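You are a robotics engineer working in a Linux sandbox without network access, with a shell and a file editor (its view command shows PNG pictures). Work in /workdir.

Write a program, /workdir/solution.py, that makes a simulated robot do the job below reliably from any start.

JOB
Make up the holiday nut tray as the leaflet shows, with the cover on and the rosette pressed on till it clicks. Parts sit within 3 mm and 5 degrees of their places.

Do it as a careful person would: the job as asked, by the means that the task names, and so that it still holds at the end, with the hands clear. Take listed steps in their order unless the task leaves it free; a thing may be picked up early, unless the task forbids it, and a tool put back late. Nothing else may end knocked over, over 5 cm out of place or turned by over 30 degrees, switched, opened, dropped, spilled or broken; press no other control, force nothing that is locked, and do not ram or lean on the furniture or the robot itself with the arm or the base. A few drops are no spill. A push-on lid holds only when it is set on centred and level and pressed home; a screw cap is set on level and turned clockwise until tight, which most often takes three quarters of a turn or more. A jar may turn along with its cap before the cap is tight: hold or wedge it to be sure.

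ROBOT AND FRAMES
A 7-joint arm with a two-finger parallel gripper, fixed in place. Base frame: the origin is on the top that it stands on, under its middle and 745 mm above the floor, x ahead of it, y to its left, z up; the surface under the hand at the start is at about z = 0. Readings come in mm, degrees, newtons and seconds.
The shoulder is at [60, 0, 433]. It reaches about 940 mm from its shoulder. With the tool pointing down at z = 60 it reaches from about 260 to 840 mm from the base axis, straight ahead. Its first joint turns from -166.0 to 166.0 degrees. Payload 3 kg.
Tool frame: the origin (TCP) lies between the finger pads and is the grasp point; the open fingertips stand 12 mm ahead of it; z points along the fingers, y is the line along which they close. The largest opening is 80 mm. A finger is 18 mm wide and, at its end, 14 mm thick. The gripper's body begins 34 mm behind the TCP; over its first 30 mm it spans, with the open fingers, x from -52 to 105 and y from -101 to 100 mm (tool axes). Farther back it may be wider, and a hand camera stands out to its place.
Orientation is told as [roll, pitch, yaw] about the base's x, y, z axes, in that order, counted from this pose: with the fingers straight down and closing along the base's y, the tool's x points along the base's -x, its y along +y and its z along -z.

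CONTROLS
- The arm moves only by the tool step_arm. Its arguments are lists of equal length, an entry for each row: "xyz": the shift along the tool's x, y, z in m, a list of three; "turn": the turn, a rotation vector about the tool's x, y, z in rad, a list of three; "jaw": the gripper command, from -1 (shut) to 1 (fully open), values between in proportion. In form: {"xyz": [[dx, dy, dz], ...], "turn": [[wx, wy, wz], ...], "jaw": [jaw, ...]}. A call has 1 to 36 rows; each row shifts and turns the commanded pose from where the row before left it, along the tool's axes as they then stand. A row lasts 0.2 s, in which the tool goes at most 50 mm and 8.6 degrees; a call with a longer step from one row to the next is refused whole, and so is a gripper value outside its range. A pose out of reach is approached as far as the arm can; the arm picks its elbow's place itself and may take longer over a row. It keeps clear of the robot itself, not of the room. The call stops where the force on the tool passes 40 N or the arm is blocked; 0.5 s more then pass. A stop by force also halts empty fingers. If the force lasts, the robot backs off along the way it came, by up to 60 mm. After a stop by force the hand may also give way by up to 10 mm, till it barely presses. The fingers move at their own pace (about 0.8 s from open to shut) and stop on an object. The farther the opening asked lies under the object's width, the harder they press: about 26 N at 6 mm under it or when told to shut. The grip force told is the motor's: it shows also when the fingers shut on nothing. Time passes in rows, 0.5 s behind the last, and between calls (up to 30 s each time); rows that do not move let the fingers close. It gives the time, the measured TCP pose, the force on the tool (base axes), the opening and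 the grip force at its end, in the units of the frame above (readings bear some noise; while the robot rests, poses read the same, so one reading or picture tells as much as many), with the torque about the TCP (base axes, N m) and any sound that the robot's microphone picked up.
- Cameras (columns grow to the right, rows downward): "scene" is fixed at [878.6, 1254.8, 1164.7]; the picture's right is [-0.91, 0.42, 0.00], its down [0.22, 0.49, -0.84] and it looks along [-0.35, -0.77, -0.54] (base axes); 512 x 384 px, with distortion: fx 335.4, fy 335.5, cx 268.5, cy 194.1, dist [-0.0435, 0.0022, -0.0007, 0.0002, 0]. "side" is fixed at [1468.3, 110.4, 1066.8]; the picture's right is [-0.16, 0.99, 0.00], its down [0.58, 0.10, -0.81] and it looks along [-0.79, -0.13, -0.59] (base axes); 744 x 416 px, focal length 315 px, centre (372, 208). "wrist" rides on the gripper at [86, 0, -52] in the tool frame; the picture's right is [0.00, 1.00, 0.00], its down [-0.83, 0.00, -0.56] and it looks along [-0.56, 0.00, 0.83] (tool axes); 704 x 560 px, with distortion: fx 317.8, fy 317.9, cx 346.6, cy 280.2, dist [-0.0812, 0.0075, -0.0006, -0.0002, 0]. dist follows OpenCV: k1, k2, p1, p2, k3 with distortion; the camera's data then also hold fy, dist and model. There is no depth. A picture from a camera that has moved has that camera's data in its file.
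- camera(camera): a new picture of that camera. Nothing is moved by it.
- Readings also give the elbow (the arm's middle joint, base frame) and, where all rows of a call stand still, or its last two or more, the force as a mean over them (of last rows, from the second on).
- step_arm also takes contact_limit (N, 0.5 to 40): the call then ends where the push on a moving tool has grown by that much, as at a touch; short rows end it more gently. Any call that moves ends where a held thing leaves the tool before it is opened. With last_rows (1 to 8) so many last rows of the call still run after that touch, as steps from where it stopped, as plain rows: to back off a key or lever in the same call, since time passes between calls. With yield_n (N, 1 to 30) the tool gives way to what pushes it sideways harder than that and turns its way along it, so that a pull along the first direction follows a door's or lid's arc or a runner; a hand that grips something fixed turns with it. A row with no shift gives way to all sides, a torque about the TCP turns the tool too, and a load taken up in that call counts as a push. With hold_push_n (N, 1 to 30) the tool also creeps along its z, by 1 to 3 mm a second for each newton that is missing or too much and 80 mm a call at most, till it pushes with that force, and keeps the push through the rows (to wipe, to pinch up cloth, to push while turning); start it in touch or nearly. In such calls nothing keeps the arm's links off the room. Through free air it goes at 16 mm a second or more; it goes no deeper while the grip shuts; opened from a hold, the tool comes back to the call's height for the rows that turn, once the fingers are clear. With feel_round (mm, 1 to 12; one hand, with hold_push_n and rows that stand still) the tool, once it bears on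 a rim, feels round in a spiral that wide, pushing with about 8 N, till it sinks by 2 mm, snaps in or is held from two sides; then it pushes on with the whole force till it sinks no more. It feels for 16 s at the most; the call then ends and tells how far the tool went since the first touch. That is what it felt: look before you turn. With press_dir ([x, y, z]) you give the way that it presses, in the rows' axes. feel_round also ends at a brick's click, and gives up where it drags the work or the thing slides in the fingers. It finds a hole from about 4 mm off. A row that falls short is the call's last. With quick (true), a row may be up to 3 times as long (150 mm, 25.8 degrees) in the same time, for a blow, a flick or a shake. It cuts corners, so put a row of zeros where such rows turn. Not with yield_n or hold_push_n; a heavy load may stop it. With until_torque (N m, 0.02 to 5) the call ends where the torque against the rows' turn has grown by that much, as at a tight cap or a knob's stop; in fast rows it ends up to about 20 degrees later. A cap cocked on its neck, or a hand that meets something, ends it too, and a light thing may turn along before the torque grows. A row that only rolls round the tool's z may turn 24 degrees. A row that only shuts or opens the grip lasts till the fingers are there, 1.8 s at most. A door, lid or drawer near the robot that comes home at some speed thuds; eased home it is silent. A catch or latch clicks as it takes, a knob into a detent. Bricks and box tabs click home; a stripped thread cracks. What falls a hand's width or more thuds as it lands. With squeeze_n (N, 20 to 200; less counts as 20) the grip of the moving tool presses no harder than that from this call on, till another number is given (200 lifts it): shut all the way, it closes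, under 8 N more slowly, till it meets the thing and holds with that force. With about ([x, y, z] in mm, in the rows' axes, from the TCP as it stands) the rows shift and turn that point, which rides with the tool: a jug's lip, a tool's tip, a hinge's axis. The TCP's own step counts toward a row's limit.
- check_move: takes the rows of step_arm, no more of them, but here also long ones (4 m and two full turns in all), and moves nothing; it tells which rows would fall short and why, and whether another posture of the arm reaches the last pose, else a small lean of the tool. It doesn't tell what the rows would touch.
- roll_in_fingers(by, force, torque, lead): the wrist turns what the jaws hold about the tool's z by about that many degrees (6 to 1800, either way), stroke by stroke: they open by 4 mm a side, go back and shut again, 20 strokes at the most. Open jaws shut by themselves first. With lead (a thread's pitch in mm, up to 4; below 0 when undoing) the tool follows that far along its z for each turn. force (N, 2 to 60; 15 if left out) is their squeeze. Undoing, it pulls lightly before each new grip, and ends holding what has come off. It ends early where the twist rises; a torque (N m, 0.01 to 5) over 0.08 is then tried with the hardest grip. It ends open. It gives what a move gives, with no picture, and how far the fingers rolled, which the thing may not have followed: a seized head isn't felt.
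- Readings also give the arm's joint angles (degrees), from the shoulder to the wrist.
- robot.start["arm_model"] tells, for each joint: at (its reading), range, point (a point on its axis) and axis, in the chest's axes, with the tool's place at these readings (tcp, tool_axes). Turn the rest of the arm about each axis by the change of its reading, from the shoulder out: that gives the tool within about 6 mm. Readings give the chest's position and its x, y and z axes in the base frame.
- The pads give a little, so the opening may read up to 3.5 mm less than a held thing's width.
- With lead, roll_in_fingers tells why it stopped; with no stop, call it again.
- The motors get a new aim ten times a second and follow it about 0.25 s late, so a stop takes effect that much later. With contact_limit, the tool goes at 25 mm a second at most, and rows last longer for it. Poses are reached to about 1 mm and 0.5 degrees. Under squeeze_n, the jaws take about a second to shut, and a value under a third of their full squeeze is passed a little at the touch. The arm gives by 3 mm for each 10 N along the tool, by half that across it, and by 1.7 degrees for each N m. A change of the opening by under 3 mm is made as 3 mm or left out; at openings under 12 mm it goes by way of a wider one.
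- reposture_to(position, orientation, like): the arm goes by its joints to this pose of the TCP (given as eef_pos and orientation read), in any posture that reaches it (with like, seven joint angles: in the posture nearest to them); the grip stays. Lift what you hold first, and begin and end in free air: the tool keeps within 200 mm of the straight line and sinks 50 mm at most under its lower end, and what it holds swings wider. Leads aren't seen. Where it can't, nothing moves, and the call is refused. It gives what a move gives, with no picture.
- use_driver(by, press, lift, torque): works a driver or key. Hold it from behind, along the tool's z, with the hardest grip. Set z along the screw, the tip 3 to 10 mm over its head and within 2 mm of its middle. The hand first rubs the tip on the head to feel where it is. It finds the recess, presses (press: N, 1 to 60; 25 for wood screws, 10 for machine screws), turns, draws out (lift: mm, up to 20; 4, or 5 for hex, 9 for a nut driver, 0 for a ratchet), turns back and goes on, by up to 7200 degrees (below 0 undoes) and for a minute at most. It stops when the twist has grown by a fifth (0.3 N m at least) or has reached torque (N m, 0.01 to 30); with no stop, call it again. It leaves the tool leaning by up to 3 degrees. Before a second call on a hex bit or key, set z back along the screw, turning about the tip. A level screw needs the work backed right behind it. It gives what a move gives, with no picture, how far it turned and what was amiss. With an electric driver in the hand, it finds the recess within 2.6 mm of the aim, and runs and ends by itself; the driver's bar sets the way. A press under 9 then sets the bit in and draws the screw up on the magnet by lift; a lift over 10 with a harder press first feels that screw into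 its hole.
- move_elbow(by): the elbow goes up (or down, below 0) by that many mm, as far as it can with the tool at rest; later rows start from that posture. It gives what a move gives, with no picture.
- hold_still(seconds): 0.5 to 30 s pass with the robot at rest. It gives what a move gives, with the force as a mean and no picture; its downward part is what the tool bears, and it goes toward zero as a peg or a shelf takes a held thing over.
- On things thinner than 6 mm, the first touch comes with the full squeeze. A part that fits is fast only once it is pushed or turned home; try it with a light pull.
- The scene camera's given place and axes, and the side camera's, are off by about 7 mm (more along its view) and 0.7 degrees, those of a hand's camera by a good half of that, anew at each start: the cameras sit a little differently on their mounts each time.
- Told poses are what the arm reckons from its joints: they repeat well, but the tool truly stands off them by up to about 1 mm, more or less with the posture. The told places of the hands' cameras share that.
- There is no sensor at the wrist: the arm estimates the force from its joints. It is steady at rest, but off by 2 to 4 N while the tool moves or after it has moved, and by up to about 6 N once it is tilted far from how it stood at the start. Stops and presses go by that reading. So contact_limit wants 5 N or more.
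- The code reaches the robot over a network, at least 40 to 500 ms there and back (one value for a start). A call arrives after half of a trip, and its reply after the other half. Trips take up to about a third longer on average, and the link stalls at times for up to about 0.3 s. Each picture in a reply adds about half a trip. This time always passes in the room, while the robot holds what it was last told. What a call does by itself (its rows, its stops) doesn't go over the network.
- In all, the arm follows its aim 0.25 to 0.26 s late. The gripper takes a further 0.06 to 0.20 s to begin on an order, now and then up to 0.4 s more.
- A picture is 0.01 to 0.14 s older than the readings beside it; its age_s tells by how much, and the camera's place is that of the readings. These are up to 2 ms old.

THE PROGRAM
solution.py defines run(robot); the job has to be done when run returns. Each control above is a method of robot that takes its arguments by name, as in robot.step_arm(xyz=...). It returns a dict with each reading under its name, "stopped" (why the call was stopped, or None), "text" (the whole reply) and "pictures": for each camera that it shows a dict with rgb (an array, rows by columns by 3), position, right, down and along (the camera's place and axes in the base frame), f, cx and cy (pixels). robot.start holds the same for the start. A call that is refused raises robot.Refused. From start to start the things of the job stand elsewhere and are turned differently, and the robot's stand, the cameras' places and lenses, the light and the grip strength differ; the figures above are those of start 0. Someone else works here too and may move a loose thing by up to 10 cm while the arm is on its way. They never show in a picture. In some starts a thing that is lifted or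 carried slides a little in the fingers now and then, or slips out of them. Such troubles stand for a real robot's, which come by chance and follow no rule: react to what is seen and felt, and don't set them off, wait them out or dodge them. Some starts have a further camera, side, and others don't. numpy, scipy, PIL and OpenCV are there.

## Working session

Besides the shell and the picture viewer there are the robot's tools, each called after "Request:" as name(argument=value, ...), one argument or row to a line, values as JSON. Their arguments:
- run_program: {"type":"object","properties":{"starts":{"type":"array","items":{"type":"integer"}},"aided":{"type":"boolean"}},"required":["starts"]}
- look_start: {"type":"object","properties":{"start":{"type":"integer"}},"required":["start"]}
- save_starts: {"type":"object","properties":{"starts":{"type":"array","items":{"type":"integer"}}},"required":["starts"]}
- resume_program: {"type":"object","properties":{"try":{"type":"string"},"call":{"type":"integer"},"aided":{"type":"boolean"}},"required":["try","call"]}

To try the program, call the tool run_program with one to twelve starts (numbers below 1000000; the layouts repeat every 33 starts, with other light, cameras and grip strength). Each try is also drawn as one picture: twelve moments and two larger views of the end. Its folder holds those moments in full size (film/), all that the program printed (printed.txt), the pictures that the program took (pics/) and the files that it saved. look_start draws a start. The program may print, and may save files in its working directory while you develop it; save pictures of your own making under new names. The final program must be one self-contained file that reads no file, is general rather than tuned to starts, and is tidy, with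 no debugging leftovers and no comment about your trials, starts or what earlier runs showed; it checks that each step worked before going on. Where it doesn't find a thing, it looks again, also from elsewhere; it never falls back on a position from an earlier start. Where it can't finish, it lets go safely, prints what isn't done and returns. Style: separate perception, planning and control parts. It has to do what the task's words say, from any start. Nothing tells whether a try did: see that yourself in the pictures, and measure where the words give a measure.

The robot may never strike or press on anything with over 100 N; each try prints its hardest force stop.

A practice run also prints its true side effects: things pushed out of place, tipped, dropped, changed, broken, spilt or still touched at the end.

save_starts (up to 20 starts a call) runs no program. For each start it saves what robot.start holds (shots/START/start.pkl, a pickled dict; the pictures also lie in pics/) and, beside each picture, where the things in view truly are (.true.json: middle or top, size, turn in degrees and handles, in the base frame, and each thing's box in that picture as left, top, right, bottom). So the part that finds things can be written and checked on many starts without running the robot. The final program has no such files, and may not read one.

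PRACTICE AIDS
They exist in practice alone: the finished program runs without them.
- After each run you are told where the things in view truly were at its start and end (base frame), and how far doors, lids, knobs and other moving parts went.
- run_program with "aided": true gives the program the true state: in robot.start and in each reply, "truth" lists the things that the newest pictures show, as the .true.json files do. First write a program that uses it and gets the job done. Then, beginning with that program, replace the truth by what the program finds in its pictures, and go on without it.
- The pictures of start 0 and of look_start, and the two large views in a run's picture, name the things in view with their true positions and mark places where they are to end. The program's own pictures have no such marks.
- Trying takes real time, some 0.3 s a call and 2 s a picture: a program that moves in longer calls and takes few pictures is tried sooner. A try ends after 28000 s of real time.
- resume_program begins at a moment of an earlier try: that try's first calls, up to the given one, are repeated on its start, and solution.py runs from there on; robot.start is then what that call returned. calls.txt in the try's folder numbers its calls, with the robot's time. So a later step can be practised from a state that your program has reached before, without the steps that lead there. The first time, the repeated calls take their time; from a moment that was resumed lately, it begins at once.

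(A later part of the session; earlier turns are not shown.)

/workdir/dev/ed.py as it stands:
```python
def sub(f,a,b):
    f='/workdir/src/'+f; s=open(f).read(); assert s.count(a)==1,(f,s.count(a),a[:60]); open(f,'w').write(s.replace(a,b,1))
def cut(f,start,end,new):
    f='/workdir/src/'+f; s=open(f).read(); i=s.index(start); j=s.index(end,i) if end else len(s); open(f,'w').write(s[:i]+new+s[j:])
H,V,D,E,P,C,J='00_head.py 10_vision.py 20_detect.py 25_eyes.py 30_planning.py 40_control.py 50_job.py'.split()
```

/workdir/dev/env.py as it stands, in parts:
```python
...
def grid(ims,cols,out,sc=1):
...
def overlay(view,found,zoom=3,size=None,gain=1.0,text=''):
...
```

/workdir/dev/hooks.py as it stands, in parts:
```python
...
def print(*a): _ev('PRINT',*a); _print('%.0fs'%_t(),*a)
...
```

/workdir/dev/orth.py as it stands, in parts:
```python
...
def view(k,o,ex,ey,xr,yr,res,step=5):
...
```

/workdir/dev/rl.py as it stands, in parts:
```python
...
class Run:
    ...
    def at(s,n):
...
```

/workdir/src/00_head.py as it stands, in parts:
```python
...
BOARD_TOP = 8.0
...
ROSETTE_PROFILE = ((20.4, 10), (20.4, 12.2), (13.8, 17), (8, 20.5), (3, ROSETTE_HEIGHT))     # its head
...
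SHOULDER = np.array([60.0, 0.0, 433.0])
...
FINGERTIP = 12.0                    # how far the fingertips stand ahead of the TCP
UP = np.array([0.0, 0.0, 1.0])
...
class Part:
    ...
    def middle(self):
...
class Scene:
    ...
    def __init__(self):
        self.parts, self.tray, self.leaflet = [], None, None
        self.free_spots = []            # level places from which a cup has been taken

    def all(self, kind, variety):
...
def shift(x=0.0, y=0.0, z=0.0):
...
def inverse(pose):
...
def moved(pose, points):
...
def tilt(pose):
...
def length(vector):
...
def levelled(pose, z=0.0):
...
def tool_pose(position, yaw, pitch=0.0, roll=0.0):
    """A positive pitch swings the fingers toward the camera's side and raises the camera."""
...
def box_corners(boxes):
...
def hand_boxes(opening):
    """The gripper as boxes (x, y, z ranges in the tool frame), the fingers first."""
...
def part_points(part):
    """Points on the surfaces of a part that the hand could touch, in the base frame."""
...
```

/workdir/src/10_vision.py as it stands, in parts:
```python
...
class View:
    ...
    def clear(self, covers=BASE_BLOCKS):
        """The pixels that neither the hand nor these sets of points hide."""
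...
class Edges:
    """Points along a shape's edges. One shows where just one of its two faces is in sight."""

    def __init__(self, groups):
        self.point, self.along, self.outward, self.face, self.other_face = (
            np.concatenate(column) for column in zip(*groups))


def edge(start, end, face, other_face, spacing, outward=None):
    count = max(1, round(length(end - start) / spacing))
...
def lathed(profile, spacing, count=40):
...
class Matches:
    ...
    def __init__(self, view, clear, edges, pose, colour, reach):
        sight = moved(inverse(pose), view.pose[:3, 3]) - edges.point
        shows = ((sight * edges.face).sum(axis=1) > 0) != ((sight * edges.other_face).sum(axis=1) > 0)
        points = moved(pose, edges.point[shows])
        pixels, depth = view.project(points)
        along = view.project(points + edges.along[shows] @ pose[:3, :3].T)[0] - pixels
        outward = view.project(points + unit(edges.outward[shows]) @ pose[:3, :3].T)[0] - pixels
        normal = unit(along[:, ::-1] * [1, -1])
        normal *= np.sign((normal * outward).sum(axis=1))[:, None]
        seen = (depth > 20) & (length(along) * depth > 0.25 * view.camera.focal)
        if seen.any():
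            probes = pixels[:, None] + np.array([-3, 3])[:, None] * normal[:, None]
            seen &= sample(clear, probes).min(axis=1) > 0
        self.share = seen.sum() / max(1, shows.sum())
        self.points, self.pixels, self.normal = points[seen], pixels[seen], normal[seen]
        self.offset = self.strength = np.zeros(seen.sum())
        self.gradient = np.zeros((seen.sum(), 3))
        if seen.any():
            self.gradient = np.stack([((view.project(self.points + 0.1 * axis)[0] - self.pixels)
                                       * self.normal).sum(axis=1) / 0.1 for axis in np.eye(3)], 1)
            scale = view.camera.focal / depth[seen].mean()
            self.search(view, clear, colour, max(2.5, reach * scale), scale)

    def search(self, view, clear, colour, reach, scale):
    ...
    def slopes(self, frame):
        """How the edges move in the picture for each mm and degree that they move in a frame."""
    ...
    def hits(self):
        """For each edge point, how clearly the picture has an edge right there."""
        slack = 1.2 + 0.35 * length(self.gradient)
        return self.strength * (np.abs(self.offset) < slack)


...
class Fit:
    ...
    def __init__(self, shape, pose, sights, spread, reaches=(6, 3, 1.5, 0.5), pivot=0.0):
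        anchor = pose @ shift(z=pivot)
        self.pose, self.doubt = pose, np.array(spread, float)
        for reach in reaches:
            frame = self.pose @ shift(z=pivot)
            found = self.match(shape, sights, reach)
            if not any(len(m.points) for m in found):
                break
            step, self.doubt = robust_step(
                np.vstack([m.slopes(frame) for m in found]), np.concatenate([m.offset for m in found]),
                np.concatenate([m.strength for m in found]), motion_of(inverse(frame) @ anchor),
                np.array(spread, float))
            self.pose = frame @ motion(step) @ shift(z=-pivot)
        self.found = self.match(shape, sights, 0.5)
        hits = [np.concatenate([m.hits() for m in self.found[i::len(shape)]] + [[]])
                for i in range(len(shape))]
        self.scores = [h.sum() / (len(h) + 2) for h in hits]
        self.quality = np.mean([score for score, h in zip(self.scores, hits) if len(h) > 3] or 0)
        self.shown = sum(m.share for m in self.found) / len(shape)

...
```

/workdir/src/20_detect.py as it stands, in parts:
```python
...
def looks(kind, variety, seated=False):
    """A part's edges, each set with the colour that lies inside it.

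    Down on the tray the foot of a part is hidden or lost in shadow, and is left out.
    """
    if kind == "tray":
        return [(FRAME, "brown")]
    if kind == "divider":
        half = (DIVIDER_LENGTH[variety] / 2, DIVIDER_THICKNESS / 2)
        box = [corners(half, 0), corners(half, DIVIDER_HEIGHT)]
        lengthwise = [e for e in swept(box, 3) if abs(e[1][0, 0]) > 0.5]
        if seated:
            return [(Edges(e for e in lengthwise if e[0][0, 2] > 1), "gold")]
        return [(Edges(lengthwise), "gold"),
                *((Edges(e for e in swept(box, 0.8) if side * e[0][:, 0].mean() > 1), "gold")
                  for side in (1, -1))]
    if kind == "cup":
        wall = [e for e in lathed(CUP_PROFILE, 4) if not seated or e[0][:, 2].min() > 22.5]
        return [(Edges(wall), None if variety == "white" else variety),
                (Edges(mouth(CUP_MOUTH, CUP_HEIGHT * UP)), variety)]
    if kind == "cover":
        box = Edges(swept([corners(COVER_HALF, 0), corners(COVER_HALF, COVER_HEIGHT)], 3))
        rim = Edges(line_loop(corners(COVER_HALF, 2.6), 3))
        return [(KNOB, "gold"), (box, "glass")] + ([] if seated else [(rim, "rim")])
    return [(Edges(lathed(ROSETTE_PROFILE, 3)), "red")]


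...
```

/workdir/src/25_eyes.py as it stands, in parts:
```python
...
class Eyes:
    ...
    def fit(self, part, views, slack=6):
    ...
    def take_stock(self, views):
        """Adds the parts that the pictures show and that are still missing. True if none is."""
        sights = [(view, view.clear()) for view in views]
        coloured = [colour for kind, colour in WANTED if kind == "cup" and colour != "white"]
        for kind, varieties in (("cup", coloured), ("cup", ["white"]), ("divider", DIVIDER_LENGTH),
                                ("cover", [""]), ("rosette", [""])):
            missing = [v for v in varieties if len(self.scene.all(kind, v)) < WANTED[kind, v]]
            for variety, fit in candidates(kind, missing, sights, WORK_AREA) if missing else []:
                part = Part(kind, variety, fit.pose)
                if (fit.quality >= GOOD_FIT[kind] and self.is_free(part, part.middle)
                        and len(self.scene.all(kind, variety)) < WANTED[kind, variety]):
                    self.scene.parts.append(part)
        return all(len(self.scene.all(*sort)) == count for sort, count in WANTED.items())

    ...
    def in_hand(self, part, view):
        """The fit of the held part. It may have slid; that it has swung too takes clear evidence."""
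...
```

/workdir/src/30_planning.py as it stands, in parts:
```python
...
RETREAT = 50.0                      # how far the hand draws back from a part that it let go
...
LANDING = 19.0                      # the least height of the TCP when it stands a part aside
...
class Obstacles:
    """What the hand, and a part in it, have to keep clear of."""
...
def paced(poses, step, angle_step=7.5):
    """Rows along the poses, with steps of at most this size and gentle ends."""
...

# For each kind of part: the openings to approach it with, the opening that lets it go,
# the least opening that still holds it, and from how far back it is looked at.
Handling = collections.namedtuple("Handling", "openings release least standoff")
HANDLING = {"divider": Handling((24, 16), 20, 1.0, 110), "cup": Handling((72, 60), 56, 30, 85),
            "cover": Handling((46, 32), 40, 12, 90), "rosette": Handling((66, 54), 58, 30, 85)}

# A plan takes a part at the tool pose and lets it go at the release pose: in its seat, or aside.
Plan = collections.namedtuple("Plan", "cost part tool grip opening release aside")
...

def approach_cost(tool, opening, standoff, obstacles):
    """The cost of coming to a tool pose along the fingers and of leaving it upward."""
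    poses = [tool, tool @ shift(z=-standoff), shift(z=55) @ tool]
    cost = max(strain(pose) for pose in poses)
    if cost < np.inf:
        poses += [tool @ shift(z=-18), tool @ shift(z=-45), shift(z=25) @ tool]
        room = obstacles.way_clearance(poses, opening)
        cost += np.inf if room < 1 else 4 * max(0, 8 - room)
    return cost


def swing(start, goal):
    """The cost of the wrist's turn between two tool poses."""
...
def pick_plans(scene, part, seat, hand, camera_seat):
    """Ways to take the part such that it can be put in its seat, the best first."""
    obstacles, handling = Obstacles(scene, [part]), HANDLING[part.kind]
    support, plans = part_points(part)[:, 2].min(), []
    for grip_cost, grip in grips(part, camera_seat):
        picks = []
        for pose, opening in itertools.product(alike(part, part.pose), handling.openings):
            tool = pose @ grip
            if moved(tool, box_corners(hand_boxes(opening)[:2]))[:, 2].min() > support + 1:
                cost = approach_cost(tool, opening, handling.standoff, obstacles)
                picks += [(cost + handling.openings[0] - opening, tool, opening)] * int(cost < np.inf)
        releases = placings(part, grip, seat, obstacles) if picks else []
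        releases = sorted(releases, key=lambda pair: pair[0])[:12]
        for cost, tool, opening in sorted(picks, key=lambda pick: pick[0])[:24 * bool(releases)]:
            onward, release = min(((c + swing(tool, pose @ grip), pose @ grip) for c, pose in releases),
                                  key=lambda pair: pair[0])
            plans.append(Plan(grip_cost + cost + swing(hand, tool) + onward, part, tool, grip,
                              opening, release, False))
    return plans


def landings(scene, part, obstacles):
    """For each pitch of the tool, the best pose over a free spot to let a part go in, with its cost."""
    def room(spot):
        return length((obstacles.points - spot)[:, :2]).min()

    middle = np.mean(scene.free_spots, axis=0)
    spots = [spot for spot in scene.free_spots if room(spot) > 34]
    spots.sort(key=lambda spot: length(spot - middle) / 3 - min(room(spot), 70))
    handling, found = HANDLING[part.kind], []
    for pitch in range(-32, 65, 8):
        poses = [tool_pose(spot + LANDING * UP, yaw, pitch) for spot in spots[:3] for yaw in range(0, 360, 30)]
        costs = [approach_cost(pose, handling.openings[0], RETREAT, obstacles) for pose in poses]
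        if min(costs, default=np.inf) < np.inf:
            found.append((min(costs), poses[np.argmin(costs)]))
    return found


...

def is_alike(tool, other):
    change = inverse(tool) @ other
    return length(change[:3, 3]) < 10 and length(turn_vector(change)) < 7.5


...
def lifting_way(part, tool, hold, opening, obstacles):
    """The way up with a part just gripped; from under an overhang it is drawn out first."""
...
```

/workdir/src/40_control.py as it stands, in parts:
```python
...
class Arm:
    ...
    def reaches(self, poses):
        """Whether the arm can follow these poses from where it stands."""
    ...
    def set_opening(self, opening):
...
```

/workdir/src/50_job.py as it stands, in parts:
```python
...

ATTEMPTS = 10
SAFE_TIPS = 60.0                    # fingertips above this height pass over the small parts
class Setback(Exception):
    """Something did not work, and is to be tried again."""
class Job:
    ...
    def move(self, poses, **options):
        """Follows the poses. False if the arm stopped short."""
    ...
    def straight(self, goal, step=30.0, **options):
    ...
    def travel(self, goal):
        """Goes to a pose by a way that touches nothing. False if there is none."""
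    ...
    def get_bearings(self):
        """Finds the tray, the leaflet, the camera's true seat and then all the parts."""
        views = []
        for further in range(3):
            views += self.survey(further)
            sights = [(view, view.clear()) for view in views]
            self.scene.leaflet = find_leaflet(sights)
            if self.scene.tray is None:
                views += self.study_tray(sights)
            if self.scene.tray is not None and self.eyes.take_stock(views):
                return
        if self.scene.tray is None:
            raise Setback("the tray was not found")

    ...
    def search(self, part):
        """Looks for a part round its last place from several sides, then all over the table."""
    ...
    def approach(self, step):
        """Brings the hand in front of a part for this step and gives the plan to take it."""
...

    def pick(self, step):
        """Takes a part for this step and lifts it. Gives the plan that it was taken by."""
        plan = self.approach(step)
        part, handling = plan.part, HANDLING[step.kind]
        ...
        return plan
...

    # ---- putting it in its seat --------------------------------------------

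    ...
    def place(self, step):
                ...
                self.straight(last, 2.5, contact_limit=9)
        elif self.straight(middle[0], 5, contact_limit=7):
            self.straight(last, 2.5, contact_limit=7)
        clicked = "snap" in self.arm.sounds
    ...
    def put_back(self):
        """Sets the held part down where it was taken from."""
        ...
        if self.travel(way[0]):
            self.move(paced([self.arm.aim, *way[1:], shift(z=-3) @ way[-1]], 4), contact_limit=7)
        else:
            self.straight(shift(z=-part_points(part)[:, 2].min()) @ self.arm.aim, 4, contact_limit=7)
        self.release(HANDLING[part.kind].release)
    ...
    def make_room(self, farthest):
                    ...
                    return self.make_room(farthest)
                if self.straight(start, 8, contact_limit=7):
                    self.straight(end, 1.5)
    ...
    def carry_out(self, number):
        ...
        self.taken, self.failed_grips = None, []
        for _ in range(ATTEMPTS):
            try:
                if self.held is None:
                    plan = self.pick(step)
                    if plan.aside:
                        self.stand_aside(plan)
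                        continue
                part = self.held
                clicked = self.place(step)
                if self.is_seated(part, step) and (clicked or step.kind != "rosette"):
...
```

View /workdir/pics/m.png

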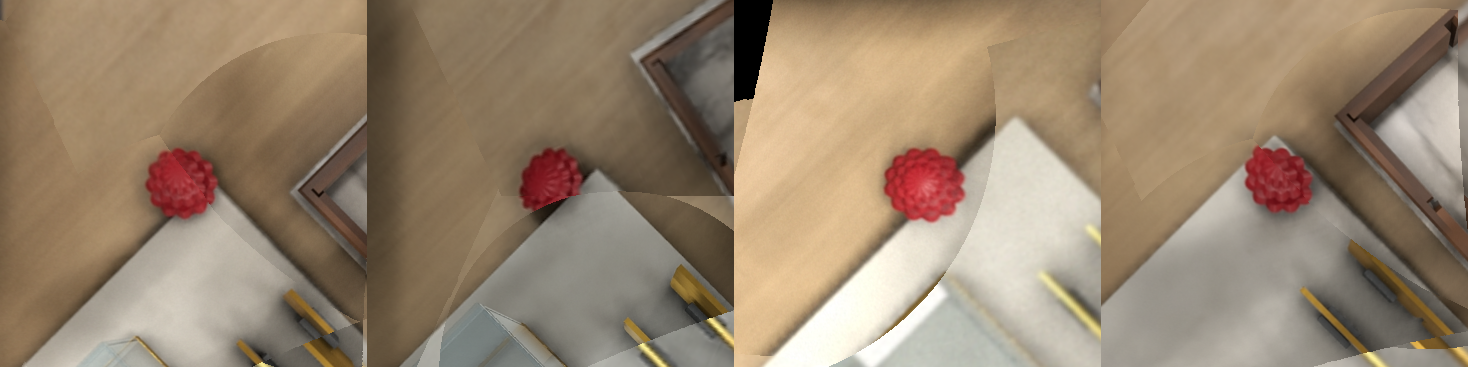

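```bash
cd /workdir/dev && cat > /tmp/e.py <<'E'
from ed import *
sub(H,"self.free_spots = []            # level places from which a cup has been taken","self.free_spots = []            # level places from which a part has been taken")
sub(P,'''# For each kind of part: the openings to approach it with, the opening that lets it go,
# the least opening that still holds it, and from how far back it is looked at.
Handling = collections.namedtuple("Handling", "openings release least standoff")
HANDLING = {"divider": Handling((24, 16), 20, 1.0, 110), "cup": Handling((72, 60), 56, 30, 85),
            "cover": Handling((46, 32), 40, 12, 90), "rosette": Handling((66, 54), 58, 30, 85)}
''','''# For each kind of part: the openings to approach it with, the opening that lets it go,
# the least opening that still holds it, and from how far back it is looked at.
Handling = collections.namedtuple("Handling", "openings release least standoff")
HANDLING = {"divider": Handling((24, 16), 20, 1.0, 110), "cup": Handling((72, 60), 56, 30, 85),
            "cover": Handling((46, 32), 40, 12, 90), "rosette": Handling((66, 54), 58, 30, 85)}
''')
sub(P,'''def approach_cost(''','''def tips_height(tool, opening):
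    return moved(tool, box_corners(hand_boxes(opening)[:2]))[:, 2].min()


def approach_cost(''')
sub(P,"if moved(tool, box_corners(hand_boxes(opening)[:2]))[:, 2].min() > support + 1:","if tips_height(tool, opening) > support + 1:")
cut(P,"def landings(","def is_alike(",'''def landing_poses(scene, part):
    """For each pitch of the tool, the best pose over a free spot to let a part go in, with its cost."""
    obstacles = Obstacles(scene, [part])

    def room(spot):
        return length((obstacles.points - spot)[:, :2]).min()

    spots = [spot for spot in scene.free_spots if room(spot) > 34]
    spots.sort(key=lambda spot: abs(length((spot - SHOULDER)[:2]) - 500) / 6 - min(room(spot), 90))
    found = []
    for pitch in range(-40, 65, 8):
        poses = [tool_pose(spot + LANDING * UP, yaw, pitch) for spot in spots[:3] for yaw in range(0, 360, 30)]
        costs = [approach_cost(pose, HANDLING[part.kind].openings[0], RETREAT, obstacles) for pose in poses]
        if min(costs, default=np.inf) < np.inf:
            found.append((min(costs), poses[np.argmin(costs)]))
    return found


def landings(poses, part, tool):
    """The landing poses for a part held by the tool at this pose, with their costs, the best first."""
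    hold, surface = inverse(tool) @ part.pose, moved(inverse(tool), part_points(part))
    costed = [(cost + 2 * max(6, tilt(pose @ hold)) + swing(tool, pose),
               shift(z=max(0, pose[2, 3] - LANDING - moved(pose, surface)[:, 2].min())) @ pose)
              for cost, pose in poses]
    return sorted(costed, key=lambda pair: pair[0])


def aside_plans(scene, part, hand):
    """Ways to take a round part however it lies, and stand it on a free spot.

    Let go nearly upright, it falls on its foot. One that lies on its head, or can be
    taken only by its ends, gets as far as its side and is taken again.
    """
    poses = landing_poses(scene, part) if part.is_round else []
    obstacles, handling, plans = Obstacles(scene, [part]), HANDLING[part.kind], []
    floor = max(part_points(part)[:, 2].min() + 2, min(BOARD_TOP + 1.5, part.middle[2] - 4))
    heights = (0, 10) if part.kind == "cup" else (0,)
    for yaw, pitch, opening, higher in itertools.product(range(0, 360, 8), range(-24, 57, 8),
                                                         handling.openings, heights if poses else ()):
        tool = tool_pose(part.middle + higher * UP, yaw, pitch)
        slant = abs(tool[:3, 1] @ part.pose[:3, 2])
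        by_ends = slant > 0.985 and part.kind == "cup"
        if not (by_ends or slant < (0.15 if part.kind == "cup" else 0.3)):
            continue
        rise = max(0, floor - tips_height(tool, opening))
        tool = shift(z=rise) @ tool
        cost = approach_cost(tool, opening, handling.standoff, obstacles) + 0.2 * abs(pitch)
        cost += handling.openings[0] - opening + 2 * higher + 4 * rise + (0 if by_ends else 100 * slant)
        if cost < np.inf:
            onward, release = landings(poses, part, tool)[0]
            plans.append(Plan(cost + onward + swing(hand, tool), part, tool, inverse(part.pose) @ tool,
                              opening, release, True))
    return plans


''')
cut(J,"    def pick(self, step):","    # ---- putting it in its seat",'''    def reach_in(self, plan):
        """Feels the way to the plan's grip. Gives by how much the fingers were stopped short of it."""
        self.arm.opening = plan.opening
        near = plan.tool @ shift(z=-np.clip(SAFE_TIPS + FINGERTIP - plan.tool[2, 3], 26, 55))
        close = plan.tool @ shift(z=-10)
        last_step = 1.2 if tips_height(plan.tool, plan.opening) < BOARD_TOP + 3 else 3
        self.move(paced([self.arm.aim, plan.tool @ shift(z=-0.8 * HANDLING[plan.part.kind].standoff), near], 25))
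        if self.move(paced([self.arm.aim, close], 3) + paced([close, plan.tool], last_step), contact_limit=7):
            return 0.0
        short = length(self.arm.pose[:3, 3] - plan.tool[:3, 3])
        if short > (7 if plan.part.kind == "rosette" and not plan.aside else 3):
            self.failed_grips.append(plan.tool)
            self.straight(near, 15)
            raise Setback(f"the fingers met something on the way to the {plan.part}")
        self.straight(shift(z=0.7) @ self.arm.aim)
        return short

    def pick(self, step):
        """Takes a part for this step and lifts it. True if this grip is fit to seat it with."""
        plan = self.approach(step)
        part, handling = plan.part, HANDLING[step.kind]
        short = self.reach_in(plan)
        self.arm.set_opening(0)
        if not handling.least < self.arm.gap < handling.release - 6:
            self.failed_grips.append(plan.tool)
            self.arm.set_opening(plan.opening)
            raise Setback(f"the fingers did not close on the {part}")
        if self.taken is None and part.kind != "rosette" and tilt(part.pose) < 3 and part.pose[2, 3] < 11:
            self.scene.free_spots.append(part.pose[:3, 3])
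        self.held = self.taken = part
        self.hold = inverse(self.arm.pose) @ part.pose if short else inverse(plan.grip)
        way = lifting_way(part, self.arm.aim, self.hold, self.arm.gap, Obstacles(self.scene, [part]))
        self.came_by = [pose @ self.hold for pose in [self.arm.aim, *way]]
        for pose in way:
            if not self.straight(pose, 12):
                raise Setback(f"the {part} did not come up freely")
        return not plan.aside and short < 3

    def stand_aside(self):
        """Lets the held part go on a free spot, from where it is taken again."""
        part = self.held
        options = landings(landing_poses(self.scene, part), part, self.arm.pose) if part.is_round else []
        for _, release in options[:4]:
            if self.travel(shift(z=55) @ release) and self.arm.reaches([release]):
                break
        else:
            return self.put_back()
        if self.straight(shift(z=10) @ release, 3, contact_limit=7):
            self.straight(shift(z=-2) @ release, 1.5, contact_limit=6)
        self.release(HANDLING[part.kind].openings[0])
        self.dropped = tilt(part.pose) > 25
        if not self.dropped:
            part.pose = levelled(part.pose, part_points(part)[:, 2].min())
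        self.straight(self.arm.aim @ shift(z=-RETREAT), 12)
        self.rise()

''')
sub(J,'''        for _ in range(ATTEMPTS):
            try:
                if self.held is None:
                    plan = self.pick(step)
                    if plan.aside:
                        self.stand_aside(plan)
                        continue
                part = self.held
''','''        tries_with_grip = 0
        for _ in range(ATTEMPTS):
            try:
                if self.held is None:
                    tries_with_grip = 2 if self.pick(step) else 0
                if not tries_with_grip:
                    self.stand_aside()
                    continue
                tries_with_grip -= 1
                part = self.held
''')
sub(J,"ATTEMPTS = 10","ATTEMPTS = 14")
sub(E,'''        sights = [(view, view.clear()) for view in views]
        if part.kind == "tray":
            pose = find_tray''','''        sights = [(view, view.clear()) for view in views]
        if not sights:
            return False
        if part.kind == "tray":
            pose = find_tray''')
sub(E,"if missing else []:","if missing and sights else []:")
sub(J,'''        elif self.straight(middle[0], 5, contact_limit=7):
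            self.straight(last, 2.5, contact_limit=7)''','''        elif self.straight(middle[0], 3, contact_limit=7):
            self.straight(last, 2, contact_limit=7)''')
sub(J,"*way[1:], shift(z=-3) @ way[-1]], 4), contact_limit=7)","*way[1:], shift(z=-3) @ way[-1]], 3), contact_limit=7)")
sub(J,"@ self.arm.aim, 4, contact_limit=7)","@ self.arm.aim, 3, contact_limit=7)")
sub(J,"if self.straight(start, 8, contact_limit=7):","if self.straight(start @ shift(z=-20), 8, contact_limit=7) \\\n                        and self.straight(start, 2.5, contact_limit=7):")
E
python3 -c "exec(open('/tmp/e.py').read())" && cd .. && sed -i "s/tries_with_grip = 0$/tries_with_grip = 2/" src/50_job.py && python3 dev/resume.py 012_start24 372 "sc.free_spots += [f[2][:3,3] for f in _RS['first'] if f[0] in ('cover','divider')]"
```

```text
2091 lines
012_start24 372
```

Request:
resume_program(
  try="012_start24",
  call=372,
  aided=true,
)

```text
start 24: the program ran to its end; ended at 622 s after 37 calls; force stops 0; side effects: none; picture: runs/015_start24/film.png
truly, at the start (base frame, mm): marble tray middle [468.0, 85.0, 18.0], turned -133.0 degrees; long divider middle [605.0, 229.0, 19.0], turned -45.0 degrees; short divider middle [381.0, -45.0, 19.0], turned -45.0 degrees; long divider middle [578.0, 202.0, 19.0], turned -45.0 degrees; short divider middle [354.0, -71.0, 19.0], turned -45.0 degrees; hazelnut cup middle [711.0, 335.0, 27.0], turned -135.0 degrees; chickpea cup middle [656.0, 494.0, 23.0], turned 38.0 degrees; pistachio cup middle [735.0, 184.0, 27.0], turned 132.0 degrees; raisin cup middle [729.0, 455.0, 27.0], turned -111.0 degrees; turkish delight cup middle [828.0, 332.0, 27.0], turned -135.0 degrees; raisin cup middle [771.0,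 275.0, 27.0], turned -135.0 degrees; pistachio cup middle [768.0, 392.0, 27.0], turned -135.0 degrees; chickpea cup middle [676.0, 256.0, 27.0], turned 136.0 degrees; hazelnut cup middle [630.0, 426.0, 27.0], turned 133.0 degrees; tray cover middle [223.0, -153.0, 42.0], turned -135.0 degrees; rosette middle [233.0, 64.0, 14.0], turned 17.0 degrees
truly, at the end (base frame, mm): marble tray middle [468.0, 85.0, 18.0], turned -133.0 degrees; long divider middle [489.0, 65.0, 25.0], turned 47.0 degrees; short divider middle [490.0, 108.0, 25.0], turned -43.0 degrees; long divider middle [447.0, 104.0, 25.0], turned -133.0 degrees; short divider middle [446.0, 61.0, 25.0], turned -43.0 degrees; hazelnut cup middle [382.0, 78.0, 33.0], turned 131.0 degrees; chickpea cup middle [427.0, 124.0, 33.0], turned 24.0 degrees; pistachio cup middle [465.0, 0.0, 33.0], turned 120.0 degrees; raisin cup middle [424.0, 39.0, 33.0], turned 176.0 degrees; turkish delight cup middle [468.0, 86.0, 33.0], turned 121.0 degrees; raisin cup middle [512.0, 132.0, 33.0], turned -148.0 degrees; pistachio cup middle [470.0, 171.0, 33.0], turned -168.0 degrees; chickpea cup middle [509.0, 47.0, 33.0], turned 124.0 degrees; hazelnut cup middle [553.0, 94.0, 33.0], turned 111.0 degrees; tray cover middle [468.0, 85.0, 48.0], turned -133.0 degrees; rosette middle [468.0, 85.0, 85.0], turned 130.0 degrees
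622s The tray is made up.

calls 409 pics 4 cpu 8
```

```bash
cd /workdir && W=420 ./ev 015_start24 0 9999 'check'
```

```text
 554.7 #373 ASIDE tilt35->21 rosette cost117 [185,21,24,-53,32,0] -> [591,23,32,67,48,0] 66
 559.3 #376 fit rosette q0.77 [0.77] shown1.00 moved [-0.2,1.3,-1.4,4.2,0.2,0] err[0.4,0.7,-2.1] tilt 31.4/35
 559.3 #377 ASIDE tilt31->17 rosette cost104 [185,20,23,-52,32,0] -> [591,23,31,67,48,0] 66
 590.6 #390 plan rosette cost9 [593,23,20,162,0,0] -> [417,12,88,25,0,0] 66
 595.9 #393 fit rosette q0.57 [0.57] shown1.00 moved [1,-2.1,1.5,0,0,0.1] err[-0.8,1.5,0] tilt 0.0/0
 595.9 #394 plan rosette cost5 [595,23,22,162,0,0] -> [417,12,88,25,0,0] 66
 610.9 #401 hand rosette q0.73 [0.73] slid [0,-0.2,2.1,-0.4,0,0] doubt [0.7,0.4,0.4,1.3,0.2,0] err[-1.4,0.3,0.8] tilt 0.6/0 gap 40.3
 610.9 #401 fit cover q0.92 [0.94,0.89] shown0.86 moved [0.9,-0.6,1,0,0,0] err[-0.1,0.1,0] tilt 0.0/0 dyaw 0.0
 612.8 #403 stop row 9: contact heard snap [467.1,84.9,87.3] F [0,-1,-1.3] gap 40.3
 619.7 #408 fit tray q0.77 [0.76,0.77] shown0.95 moved [0.6,-0.1,0.5,0,0,0] err[-0.6,0,0] tilt 0.0/0 dyaw 0.0
 619.7 #408 SITS rosette True q0.57 [0.57] shown1.00 [-0.4,0,-2.3,0.1,0.5,0] err[-1.3,-0.1,-1.2] tilt 0.5/0
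 621.5 #409 PRINT The tray is made up.
```

View /workdir/runs/015_start24/film.png

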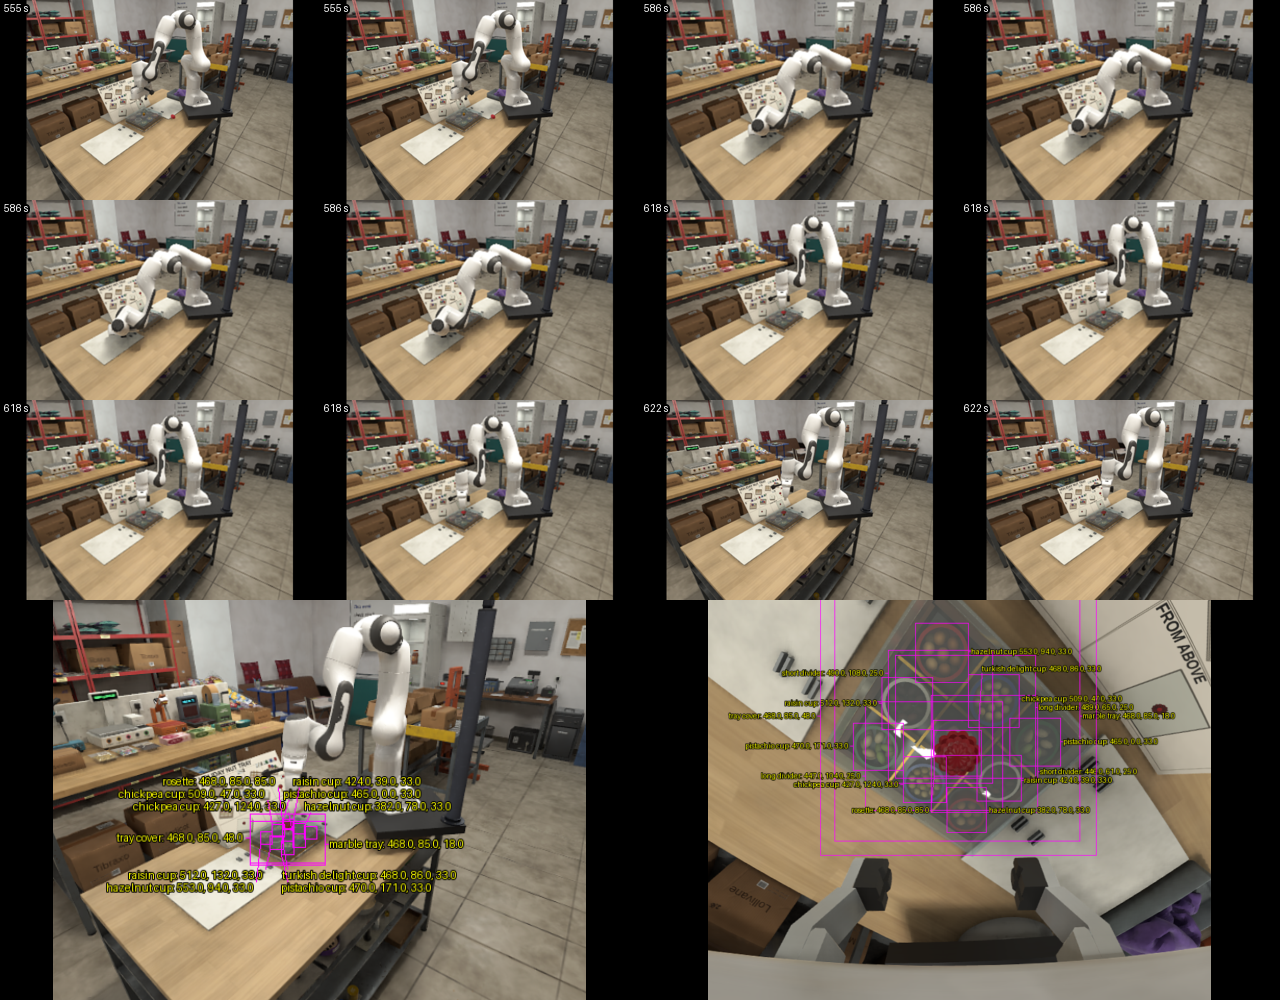

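```bash
cd /workdir/dev && cat > /tmp/v.py <<'E'
from rl import *
R=Run('015_start24'); ims=[]
for n in R.v:
    v,sc,eyes=R.at(n); p=sc.all('rosette','')[0]
    f=eyes.in_hand(p,v) if sc.held else eyes.fit(p,[v])
    ims.append(overlay(v,f.found,350,text='%d q%.2f'%(n,f.quality)))
grid(ims,4,'/workdir/pics/m.png')
E
rm -f ../pics/m.png; python3 -c "exec(open('/tmp/v.py').read())"; cd ..; ./ev 012_start0 500 9999 'check' | head -30; python3 dev/resume.py 012_start0 389 "sc.free_spots += [f[2][:3,3] for f in _RS['first'] if f[0] in ('cover','divider')]"
```

```text
 504.0 #298 fit tray q0.95 [0.95] shown0.68 moved [-0.4,0.3,-0.8,0,0,0.1] err[0.4,0.6,-0.1] tilt 0.0/0 dyaw -0.5
 504.0 #298 SITS white cup True q0.95 [0.95,0.95] shown1.00 [-0.9,-1.2,0.3,-0.3,0.2,0] err[0.1,0.8,0.1] tilt 0.4/0
 504.0 #299 plan green cup cost36 [809,29,46,150,27,-2] -> [447,24,54,129,28,0] 72
 510.8 #302 fit green cup q0.95 [0.95,0.95] shown1.00 moved [-0.3,0.4,2.1,-1.3,0.1,0] err[0.3,-0.4,0.3] tilt 0.9/0
 510.8 #303 plan green cup cost33 [809,29,48,151,27,-1] -> [447,24,54,129,28,0] 72
 526.2 #310 hand green cup q0.89 [0.89,0.89] slid [-1.1,0.7,-0.7,0.5,0.1,0] doubt [0.2,0.3,0.3,0.9,0.4,0] err[-0.4,-0.2,-1] tilt 0.5/1 gap 44.0
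 526.2 #310 fit tray q0.91 [0.91] shown0.46 moved [0.4,0.1,0,0,0,0.1] err[0.2,0.3,-0.1] tilt 0.0/0 dyaw -0.4
 532.0 #314 stop row 6: contact [467.9,179.9,54] F [-1.4,0.3,-1] gap 44.0
 539.8 #319 fit tray q0.86 [0.86] shown0.43 moved [0.4,0.5,0.3,0,0,-0.1] err[0.2,-0.4,0.2] tilt 0.0/0 dyaw -0.5
 539.8 #319 SITS green cup True q0.93 [0.95,0.91] shown1.00 [0.1,-0.1,0.3,-0.5,-0.3,0] err[-0.1,-0.1,0.5] tilt 0.5/0
 539.8 #320 plan blue cup cost23 [642,30,44,130,-1,1] -> [386,21,51,142,0,0] 72
 546.3 #323 fit blue cup q0.94 [0.95,0.93] shown1.00 moved [-0.6,0.5,0.7,0.8,-0.5,0] err[0,-0.3,0] tilt 0.4/0
 546.3 #324 plan blue cup cost22 [641,30,45,140,0,0] -> [386,21,51,142,0,0] 72
 561.5 #331 hand blue cup q0.89 [0.88,0.9] slid [-1.9,0.1,0.4,0,0.8,0] doubt [0.3,0.3,0.2,0.6,0.3,0] err[0.7,-0.2,0.2] tilt 0.8/1 gap 44.3
 561.5 #331 fit tray q0.95 [0.95] shown0.22 moved [0.9,-0.1,-0.1,0,0,0.1] err[-0.6,-0.9,0.2] tilt 0.0/0 dyaw -0.4
 566.2 #334 stop row 6: contact [419.1,135.5,50.4] F [0.6,-0.4,1.3] gap 44.3
 573.5 #339 fit tray q0.97 [0.97] shown0.37 moved [-0.4,0,-0.8,0,0,-0.1] err[-0.3,-0.6,-0.6] tilt 0.0/0 dyaw -0.5
 573.5 #339 SITS blue cup True q0.95 [0.95,0.95] shown1.00 [1.5,-1.3,0.4,-0.8,-0.4,0] err[-0.5,0.3,-0.2] tilt 0.9/0
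 573.5 #340 plan red cup cost22 [733,27,44,143,-1,1] -> [327,16,50,156,0,0] 72
 579.3 #343 fit red cup q0.94 [0.92,0.95] shown1.00 moved [-0.2,0.5,0.7,0.7,-0.3,0] err[0.3,-0.2,-0.2] tilt 0.4/0
 579.3 #344 plan red cup cost22 [732,27,45,143,0,0] -> [327,16,50,156,0,0] 72
 595.2 #351 hand red cup q0.86 [0.91,0.81] slid [-1.6,0.3,1.5,0.3,0.7,0] doubt [0.3,0.3,0.2,0.5,0.2,0] err[1,-0.5,-0.1] tilt 0.9/1 gap 44.3
 595.2 #351 fit tray q0.89 [0.89] shown0.16 moved [-0.2,0,0.7,0,0,0.1] err[-0.1,-0.5,0.1] tilt 0.0/0 dyaw -0.5
 595.2 #351 recognise tray False 1 [459.7,93.4,17.4] err[-0.3,-0.6,-0.6] tilt 0.0/0 dyaw -0.5
 595.2 #351 PRINT The tray is not where it was; looking for it.
 604.8 #357 fit tray q0.78 [0.78] shown1.22 moved [-0.1,-0.3,0,0,0,0.1] err[0.2,-0.4,0] tilt 0.0/0 dyaw -0.4
 604.8 #357 recognise tray True 2 [460.2,93.6,18] err[0.2,-0.4,0] tilt 0.0/0 dyaw -0.4
 609.4 #360 hand red cup q0.91 [0.89,0.93] slid [0,-0.3,-0.4,-0.1,0.3,0] doubt [0.3,0.2,0.2,0.5,0.3,0] err[1,0.2,-0.5] tilt 0.6/0 gap 44.3
 609.4 #360 fit tray q0.70 [0.7] shown0.25 moved [0,0,0.3,0,0,-0.1] err[0.2,-0.3,0.3] tilt 0.0/0 dyaw -0.5
 615.1 #364 stop row 5: contact [374.3,93.6,50] F [-1.1,-0.2,-1.4] gap 44.3
2091 lines
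012_start0 389
```

View /workdir/pics/m.png

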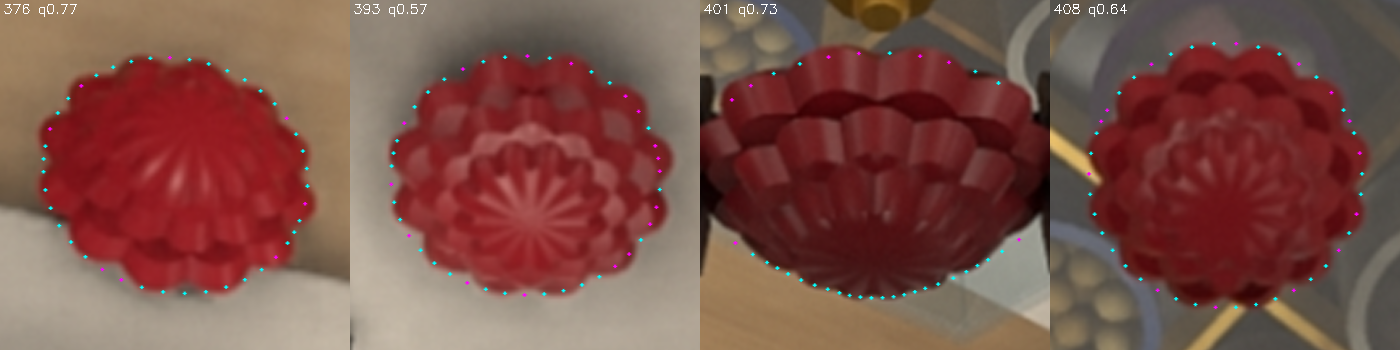

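Request:
resume_program(
  try="012_start0",
  call=389,
  aided=true,
)

```text
start 0: the program ran to its end; ended at 693 s after 24 calls; force stops 0; side effects: none; picture: runs/016_start0/film.png
truly, at the start (base frame, mm): marble tray middle [460.0, 94.0, 18.0], turned -137.0 degrees; long divider middle [605.0, 229.0, 19.0], turned -45.0 degrees; short divider middle [381.0, -44.0, 19.0], turned -45.0 degrees; long divider middle [578.0, 202.0, 19.0], turned -45.0 degrees; short divider middle [354.0, -71.0, 19.0], turned -45.0 degrees; hazelnut cup middle [711.0, 335.0, 27.0], turned -135.0 degrees; chickpea cup middle [660.0, 413.0, 27.0], turned 52.0 degrees; pistachio cup middle [712.0, 482.0, 27.0], turned -148.0 degrees; raisin cup middle [550.0, 378.0, 25.0], turned -52.0 degrees; turkish delight cup middle [822.0, 345.0, 27.0], turned -90.0 degrees; raisin cup middle [795.0, 246.0, 27.0], turned 144.0 degrees; pistachio cup middle [768.0, 392.0, 27.0], turned -135.0 degrees; chickpea cup middle [615.0, 321.0, 27.0], turned -171.0 degrees; hazelnut cup middle [601.0, 493.0, 19.0], turned 143.0 degrees; tray cover middle [267.0, -204.0, 42.0], turned 133.0 degrees; rosette middle [280.0, 57.0, 19.0], turned -135.0 degrees
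truly, at the end (base frame, mm): marble tray middle [460.0, 94.0, 18.0], turned -137.0 degrees; long divider middle [479.0, 73.0, 25.0], turned 43.0 degrees; short divider middle [483.0, 116.0, 25.0], turned -47.0 degrees; long divider middle [441.0, 115.0, 25.0], turned -137.0 degrees; short divider middle [437.0, 72.0, 25.0], turned -47.0 degrees; hazelnut cup middle [373.0, 93.0, 33.0], turned 137.0 degrees; chickpea cup middle [499.0, 53.0, 33.0], turned 25.0 degrees; pistachio cup middle [450.0, 8.0, 33.0], turned -136.0 degrees; raisin cup middle [506.0, 138.0, 33.0], turned -70.0 degrees; turkish delight cup middle [460.0, 94.0, 33.0], turned 173.0 degrees; raisin cup middle [413.0, 52.0, 33.0], turned -174.0 degrees; pistachio cup middle [469.0, 179.0, 33.0], turned -163.0 degrees; chickpea cup middle [420.0, 135.0, 33.0], turned -178.0 degrees; hazelnut cup middle [545.0, 95.0, 33.0], turned 106.0 degrees; tray cover middle [460.0, 93.0, 48.0], turned -137.0 degrees; rosette middle [460.0, 93.0, 85.0], turned -132.0 degrees
693s The tray is made up.

calls 413 pics 3 cpu 2
```

```bash
cd /workdir/dev && W=420 ../ev 016_start0 0 9999 'check'; cat t_h.py t_det.py; cat > /tmp/e.py <<'E'
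from ed import *
sub(V,'''    """Points along a shape's edges. One shows where just one of its two faces is in sight."""

    def __init__(self, groups):
''','''    """Points along a shape's edges. One shows where just one of its two faces is in sight.

    The roughness tells how far the real outline strays from them.
    """

    def __init__(self, groups, roughness=0.0):
        self.roughness = roughness
''')
sub(V,'''        self.gradient = np.zeros((seen.sum(), 3))
''','''        self.gradient = np.zeros((seen.sum(), 3))
        self.blur = 1.0
''')
sub(V,'''            self.search(view, clear, colour, max(2.5, reach * scale), scale)
''','''            self.blur += edges.roughness * scale
            self.search(view, clear, colour, max(1.5 + self.blur, reach * scale), scale)
''')
sub(V,"slack = 1.2 + 0.35 * length(self.gradient)","slack = 0.2 + self.blur + 0.35 * length(self.gradient)")
sub(V,'''                np.vstack([m.slopes(frame) for m in found]), np.concatenate([m.offset for m in found]),
''','''                np.vstack([m.slopes(frame) / m.blur for m in found]),
                np.concatenate([m.offset / m.blur for m in found]),
''')
sub(D,'Edges(lathed(ROSETTE_PROFILE, 3)), "red"','Edges(lathed(ROSETTE_PROFILE, 3, 64), 0.6), "red"')
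E
python3 -c "exec(open('/tmp/e.py').read())"; cat > /tmp/v.py <<'E'
from rl import *
for run in('015_start24','016_start0','014_start24','012_start0'):
  R=Run(run); ims=[]
  for n in R.v:
    if n<372: continue
    v,sc,eyes=R.at(n); p=sc.all('rosette','')[0]
    if sc.held not in(None,p): continue
    f=eyes.in_hand(p,v) if sc.held else eyes.fit(p,[v])
    t=[t for t in R.v[n]['truth'] if t['name']=='rosette']
    if t and f.shown>0.2: print(run,n,'held' if sc.held else '','q%.2f'%f.quality,moved(f.pose,[0,0,11])-t[0]['centre'],'%.1f'%tilt(f.pose),t[0]['tilt'])
E
python3 -c "exec(open('/tmp/v.py').read())"
```

```text
 653.9 #390 plan rosette cost29 [227,14,21,36,-1,0] -> [411,13,88,39,0,0] 66
 660.0 #393 fit rosette q0.66 [0.66] shown1.00 moved [-0.7,-2.4,4.8,-3.4,0.4,0] err[-1.2,-2.3,3.6] tilt 3.0/0
 660.0 #394 plan rosette cost43 [226,14,27,46,-8,-2] -> [411,13,89,49,-10,0] 66
 675.1 #401 hand rosette q0.63 [0.63] slid [-0.1,0.3,-2.5,0.1,0,0] doubt [0.7,0.3,0.2,1.1,0.2,0] err[-0.6,-3.1,2] tilt 0.0/3 gap 40.2
 675.1 #401 fit cover q0.83 [0.87,0.8] shown0.77 moved [1.4,-0.8,0.5,0.1,0.1,0] err[0.6,-0.2,0.1] tilt 0.1/0 dyaw -0.5
 677.1 #403 stop row 6: contact [462.4,93.7,100.6] F [0,-1.1,-0.3] gap 40.2
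 679.1 #404 stop row 6: it sank and bears again,or is held from two sides heard snap [459.6,90.3,93] F [-1.2,0.3,0.2] gap 40.2
 685.3 #404 PRESS bout the tool's z of: [80,-310] the tool went since the first touch: [-2.8,-3.5,-7.6] chest position: [0,0,432.9] chest axes: [[1,0,0.0001],[0,1,0.0001],[-0.0001,-0.0001,1]] heard: snap row 6: it sank and bears again,or is held from two sides; the commanded pose is now the measured one
 691.5 #412 fit tray q0.83 [0.79,0.86] shown0.92 moved [-0.7,0.2,-0.1,0,0,0] err[0.6,-0.2,0] tilt 0.0/0 dyaw -0.4
 691.5 #412 SITS rosette True q0.59 [0.59] shown0.88 [-0.2,0.3,-1.8,0.4,0.5,0] err[2,1.2,-1.3] tilt 0.7/0
 693.3 #413 PRINT The tray is made up.
from rl import *
import sys
def cases(kinds,runs):
    for name in runs:
        R=Run(name)
        for n,r in R.v.items():
            h=[p for p in r['parts'] if p[4] and p[0] in kinds]
            if h and r['truth']:
                v,sc,e=R.at(n); T=[t for t in R.truth(n) if (t.kind,t.variety)==(sc.held.kind,sc.held.variety)]
                if T:
                    T=min(T,key=lambda t:length(t.middle-sc.held.middle))
                    if length(T.middle-sc.held.middle)<30: yield name,n,v,sc,e,T
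def err(v,p,pose,T): return (moved(pose,[0,0,p.height/2])-T.middle)@v.tool[:3,:3]
if __name__=='__main__':
  for name,n,v,sc,e,T in cases(sys.argv[1].split(','),sys.argv[2:] or ['010_start6','011_start6','012_start0','012_start2','012_start14','012_start24']):
    p=sc.held; f=e.in_hand(p,v)
    print(name[-7:],n,p,'prior',err(v,p,p.pose,T).round(1),'t%.0f'%tilt(p.pose),'fit',err(v,p,f.pose,T).round(1),'t%.0f/%d'%(tilt(f.pose),T.tilt),'q%.2f'%f.quality,np.round(f.scores,2))
from env import *
for s in ([int(a) for a in sys.argv[1:]] or sorted(data.RUNS)):
    cam,V,T=load_start(s,True); V=[v for v in V if v.tag in('survey','tray')]; t=time.time()
    sc=Scene(); e=Eyes(cam,sc); sights=[(v,v.clear()) for v in V]
    sc.leaflet=find_leaflet(sights); sc.tray=[q for q in T if q.kind=='tray'][0]; sc.parts=[sc.tray]
    ok=e.take_stock(V); out=[]
    for p in sc.parts[1:]:
        d=min(length(q.middle-p.middle) for q in T if (q.kind,q.variety)==(p.kind,p.variety))
        out.append('%s%s%.1f'%('!' if d>4 else '',(p.variety or p.kind)[:2],d))
    print(s,ok,' '.join(out),'t%.1f'%(time.time()-t))
    print('    ',[(v[0],round(f.quality,2),np.round(f.scores,1).tolist()) for v,f in candidates('divider',DIVIDER_LENGTH,sights,WORK_AREA)][:5])
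015_start24 376  q0.96 [0.5  0.77 1.74] 34.9 35
015_start24 393  q0.96 [-0.47  0.68  0.01] 0.0 0
015_start24 401 held q0.94 [-1.34  0.33  0.66] 0.3 0
015_start24 408  q0.94 [0.66 0.01 1.64] 2.1 0
016_start0 393  q0.94 [ 0.16 -0.71  0.  ] 0.0 0
016_start0 401 held q0.73 [-0.63 -3.16  1.92] 0.1 3
016_start0 412  q0.97 [ 0.67 -0.46  1.77] 2.0 0
014_start24 376  q0.97 [0.5  0.73 1.82] 35.1 35
014_start24 385  q0.93 [0.58 0.54 0.57] 33.6 35
014_start24 394  q0.93 [0.28 0.52 0.55] 33.7 35
014_start24 407  q0.97 [0.51 0.16 0.05] 33.9 34
014_start24 411  q0.89 [-0.37  0.15  0.15] 30.1 34
014_start24 421  q0.89 [-0.03  0.17  0.44] 30.0 34
014_start24 430  q0.90 [0.25 0.11 0.98] 31.9 34
014_start24 441  q0.88 [-0.07 -0.14  0.71] 31.7 34
014_start24 450  q0.88 [-0.    0.12  0.79] 32.2 34
014_start24 460  q0.92 [-0.01 -0.35  1.19] 32.2 34
012_start0 373  q0.97 [ 0.95 -0.27  0.02] 0.0 0
012_start0 389  q0.97 [ 0.34 -0.5  -0.01] 0.0 0
012_start0 393  q0.94 [0.7  0.13 0.01] 0.0 0
012_start0 401 held q0.95 [ 0.77  0.06 -0.11] 0.1 3
012_start0 408 held q0.77 [ 4.77  0.72 -1.36] 0.6 5
012_start0 415 held q0.76 [ 4.08  0.69 -0.6 ] 0.1 6
012_start0 421 held q0.92 [ 3.73  1.11 -0.87] 1.2 4
012_start0 428 held q0.87 [ 4.61  0.91 -1.07] 5.3 3
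012_start0 431 held q0.89 [-2.37 -1.31 -2.1 ] 12.0 17
012_start0 434 held q0.95 [ 1.67  2.36 -1.51] 9.5 17
012_start0 437 held q0.83 [ 1.87 -2.76 -1.11] 11.7 17
012_start0 441 held q0.92 [ 2.87 -1.45 -1.64] 0.7 6
012_start0 447 held q0.92 [ 2.88 -1.48 -1.59] 0.8 4
012_start0 453 held q0.95 [ 3.36 -2.22 -1.6 ] 0.8 4
```

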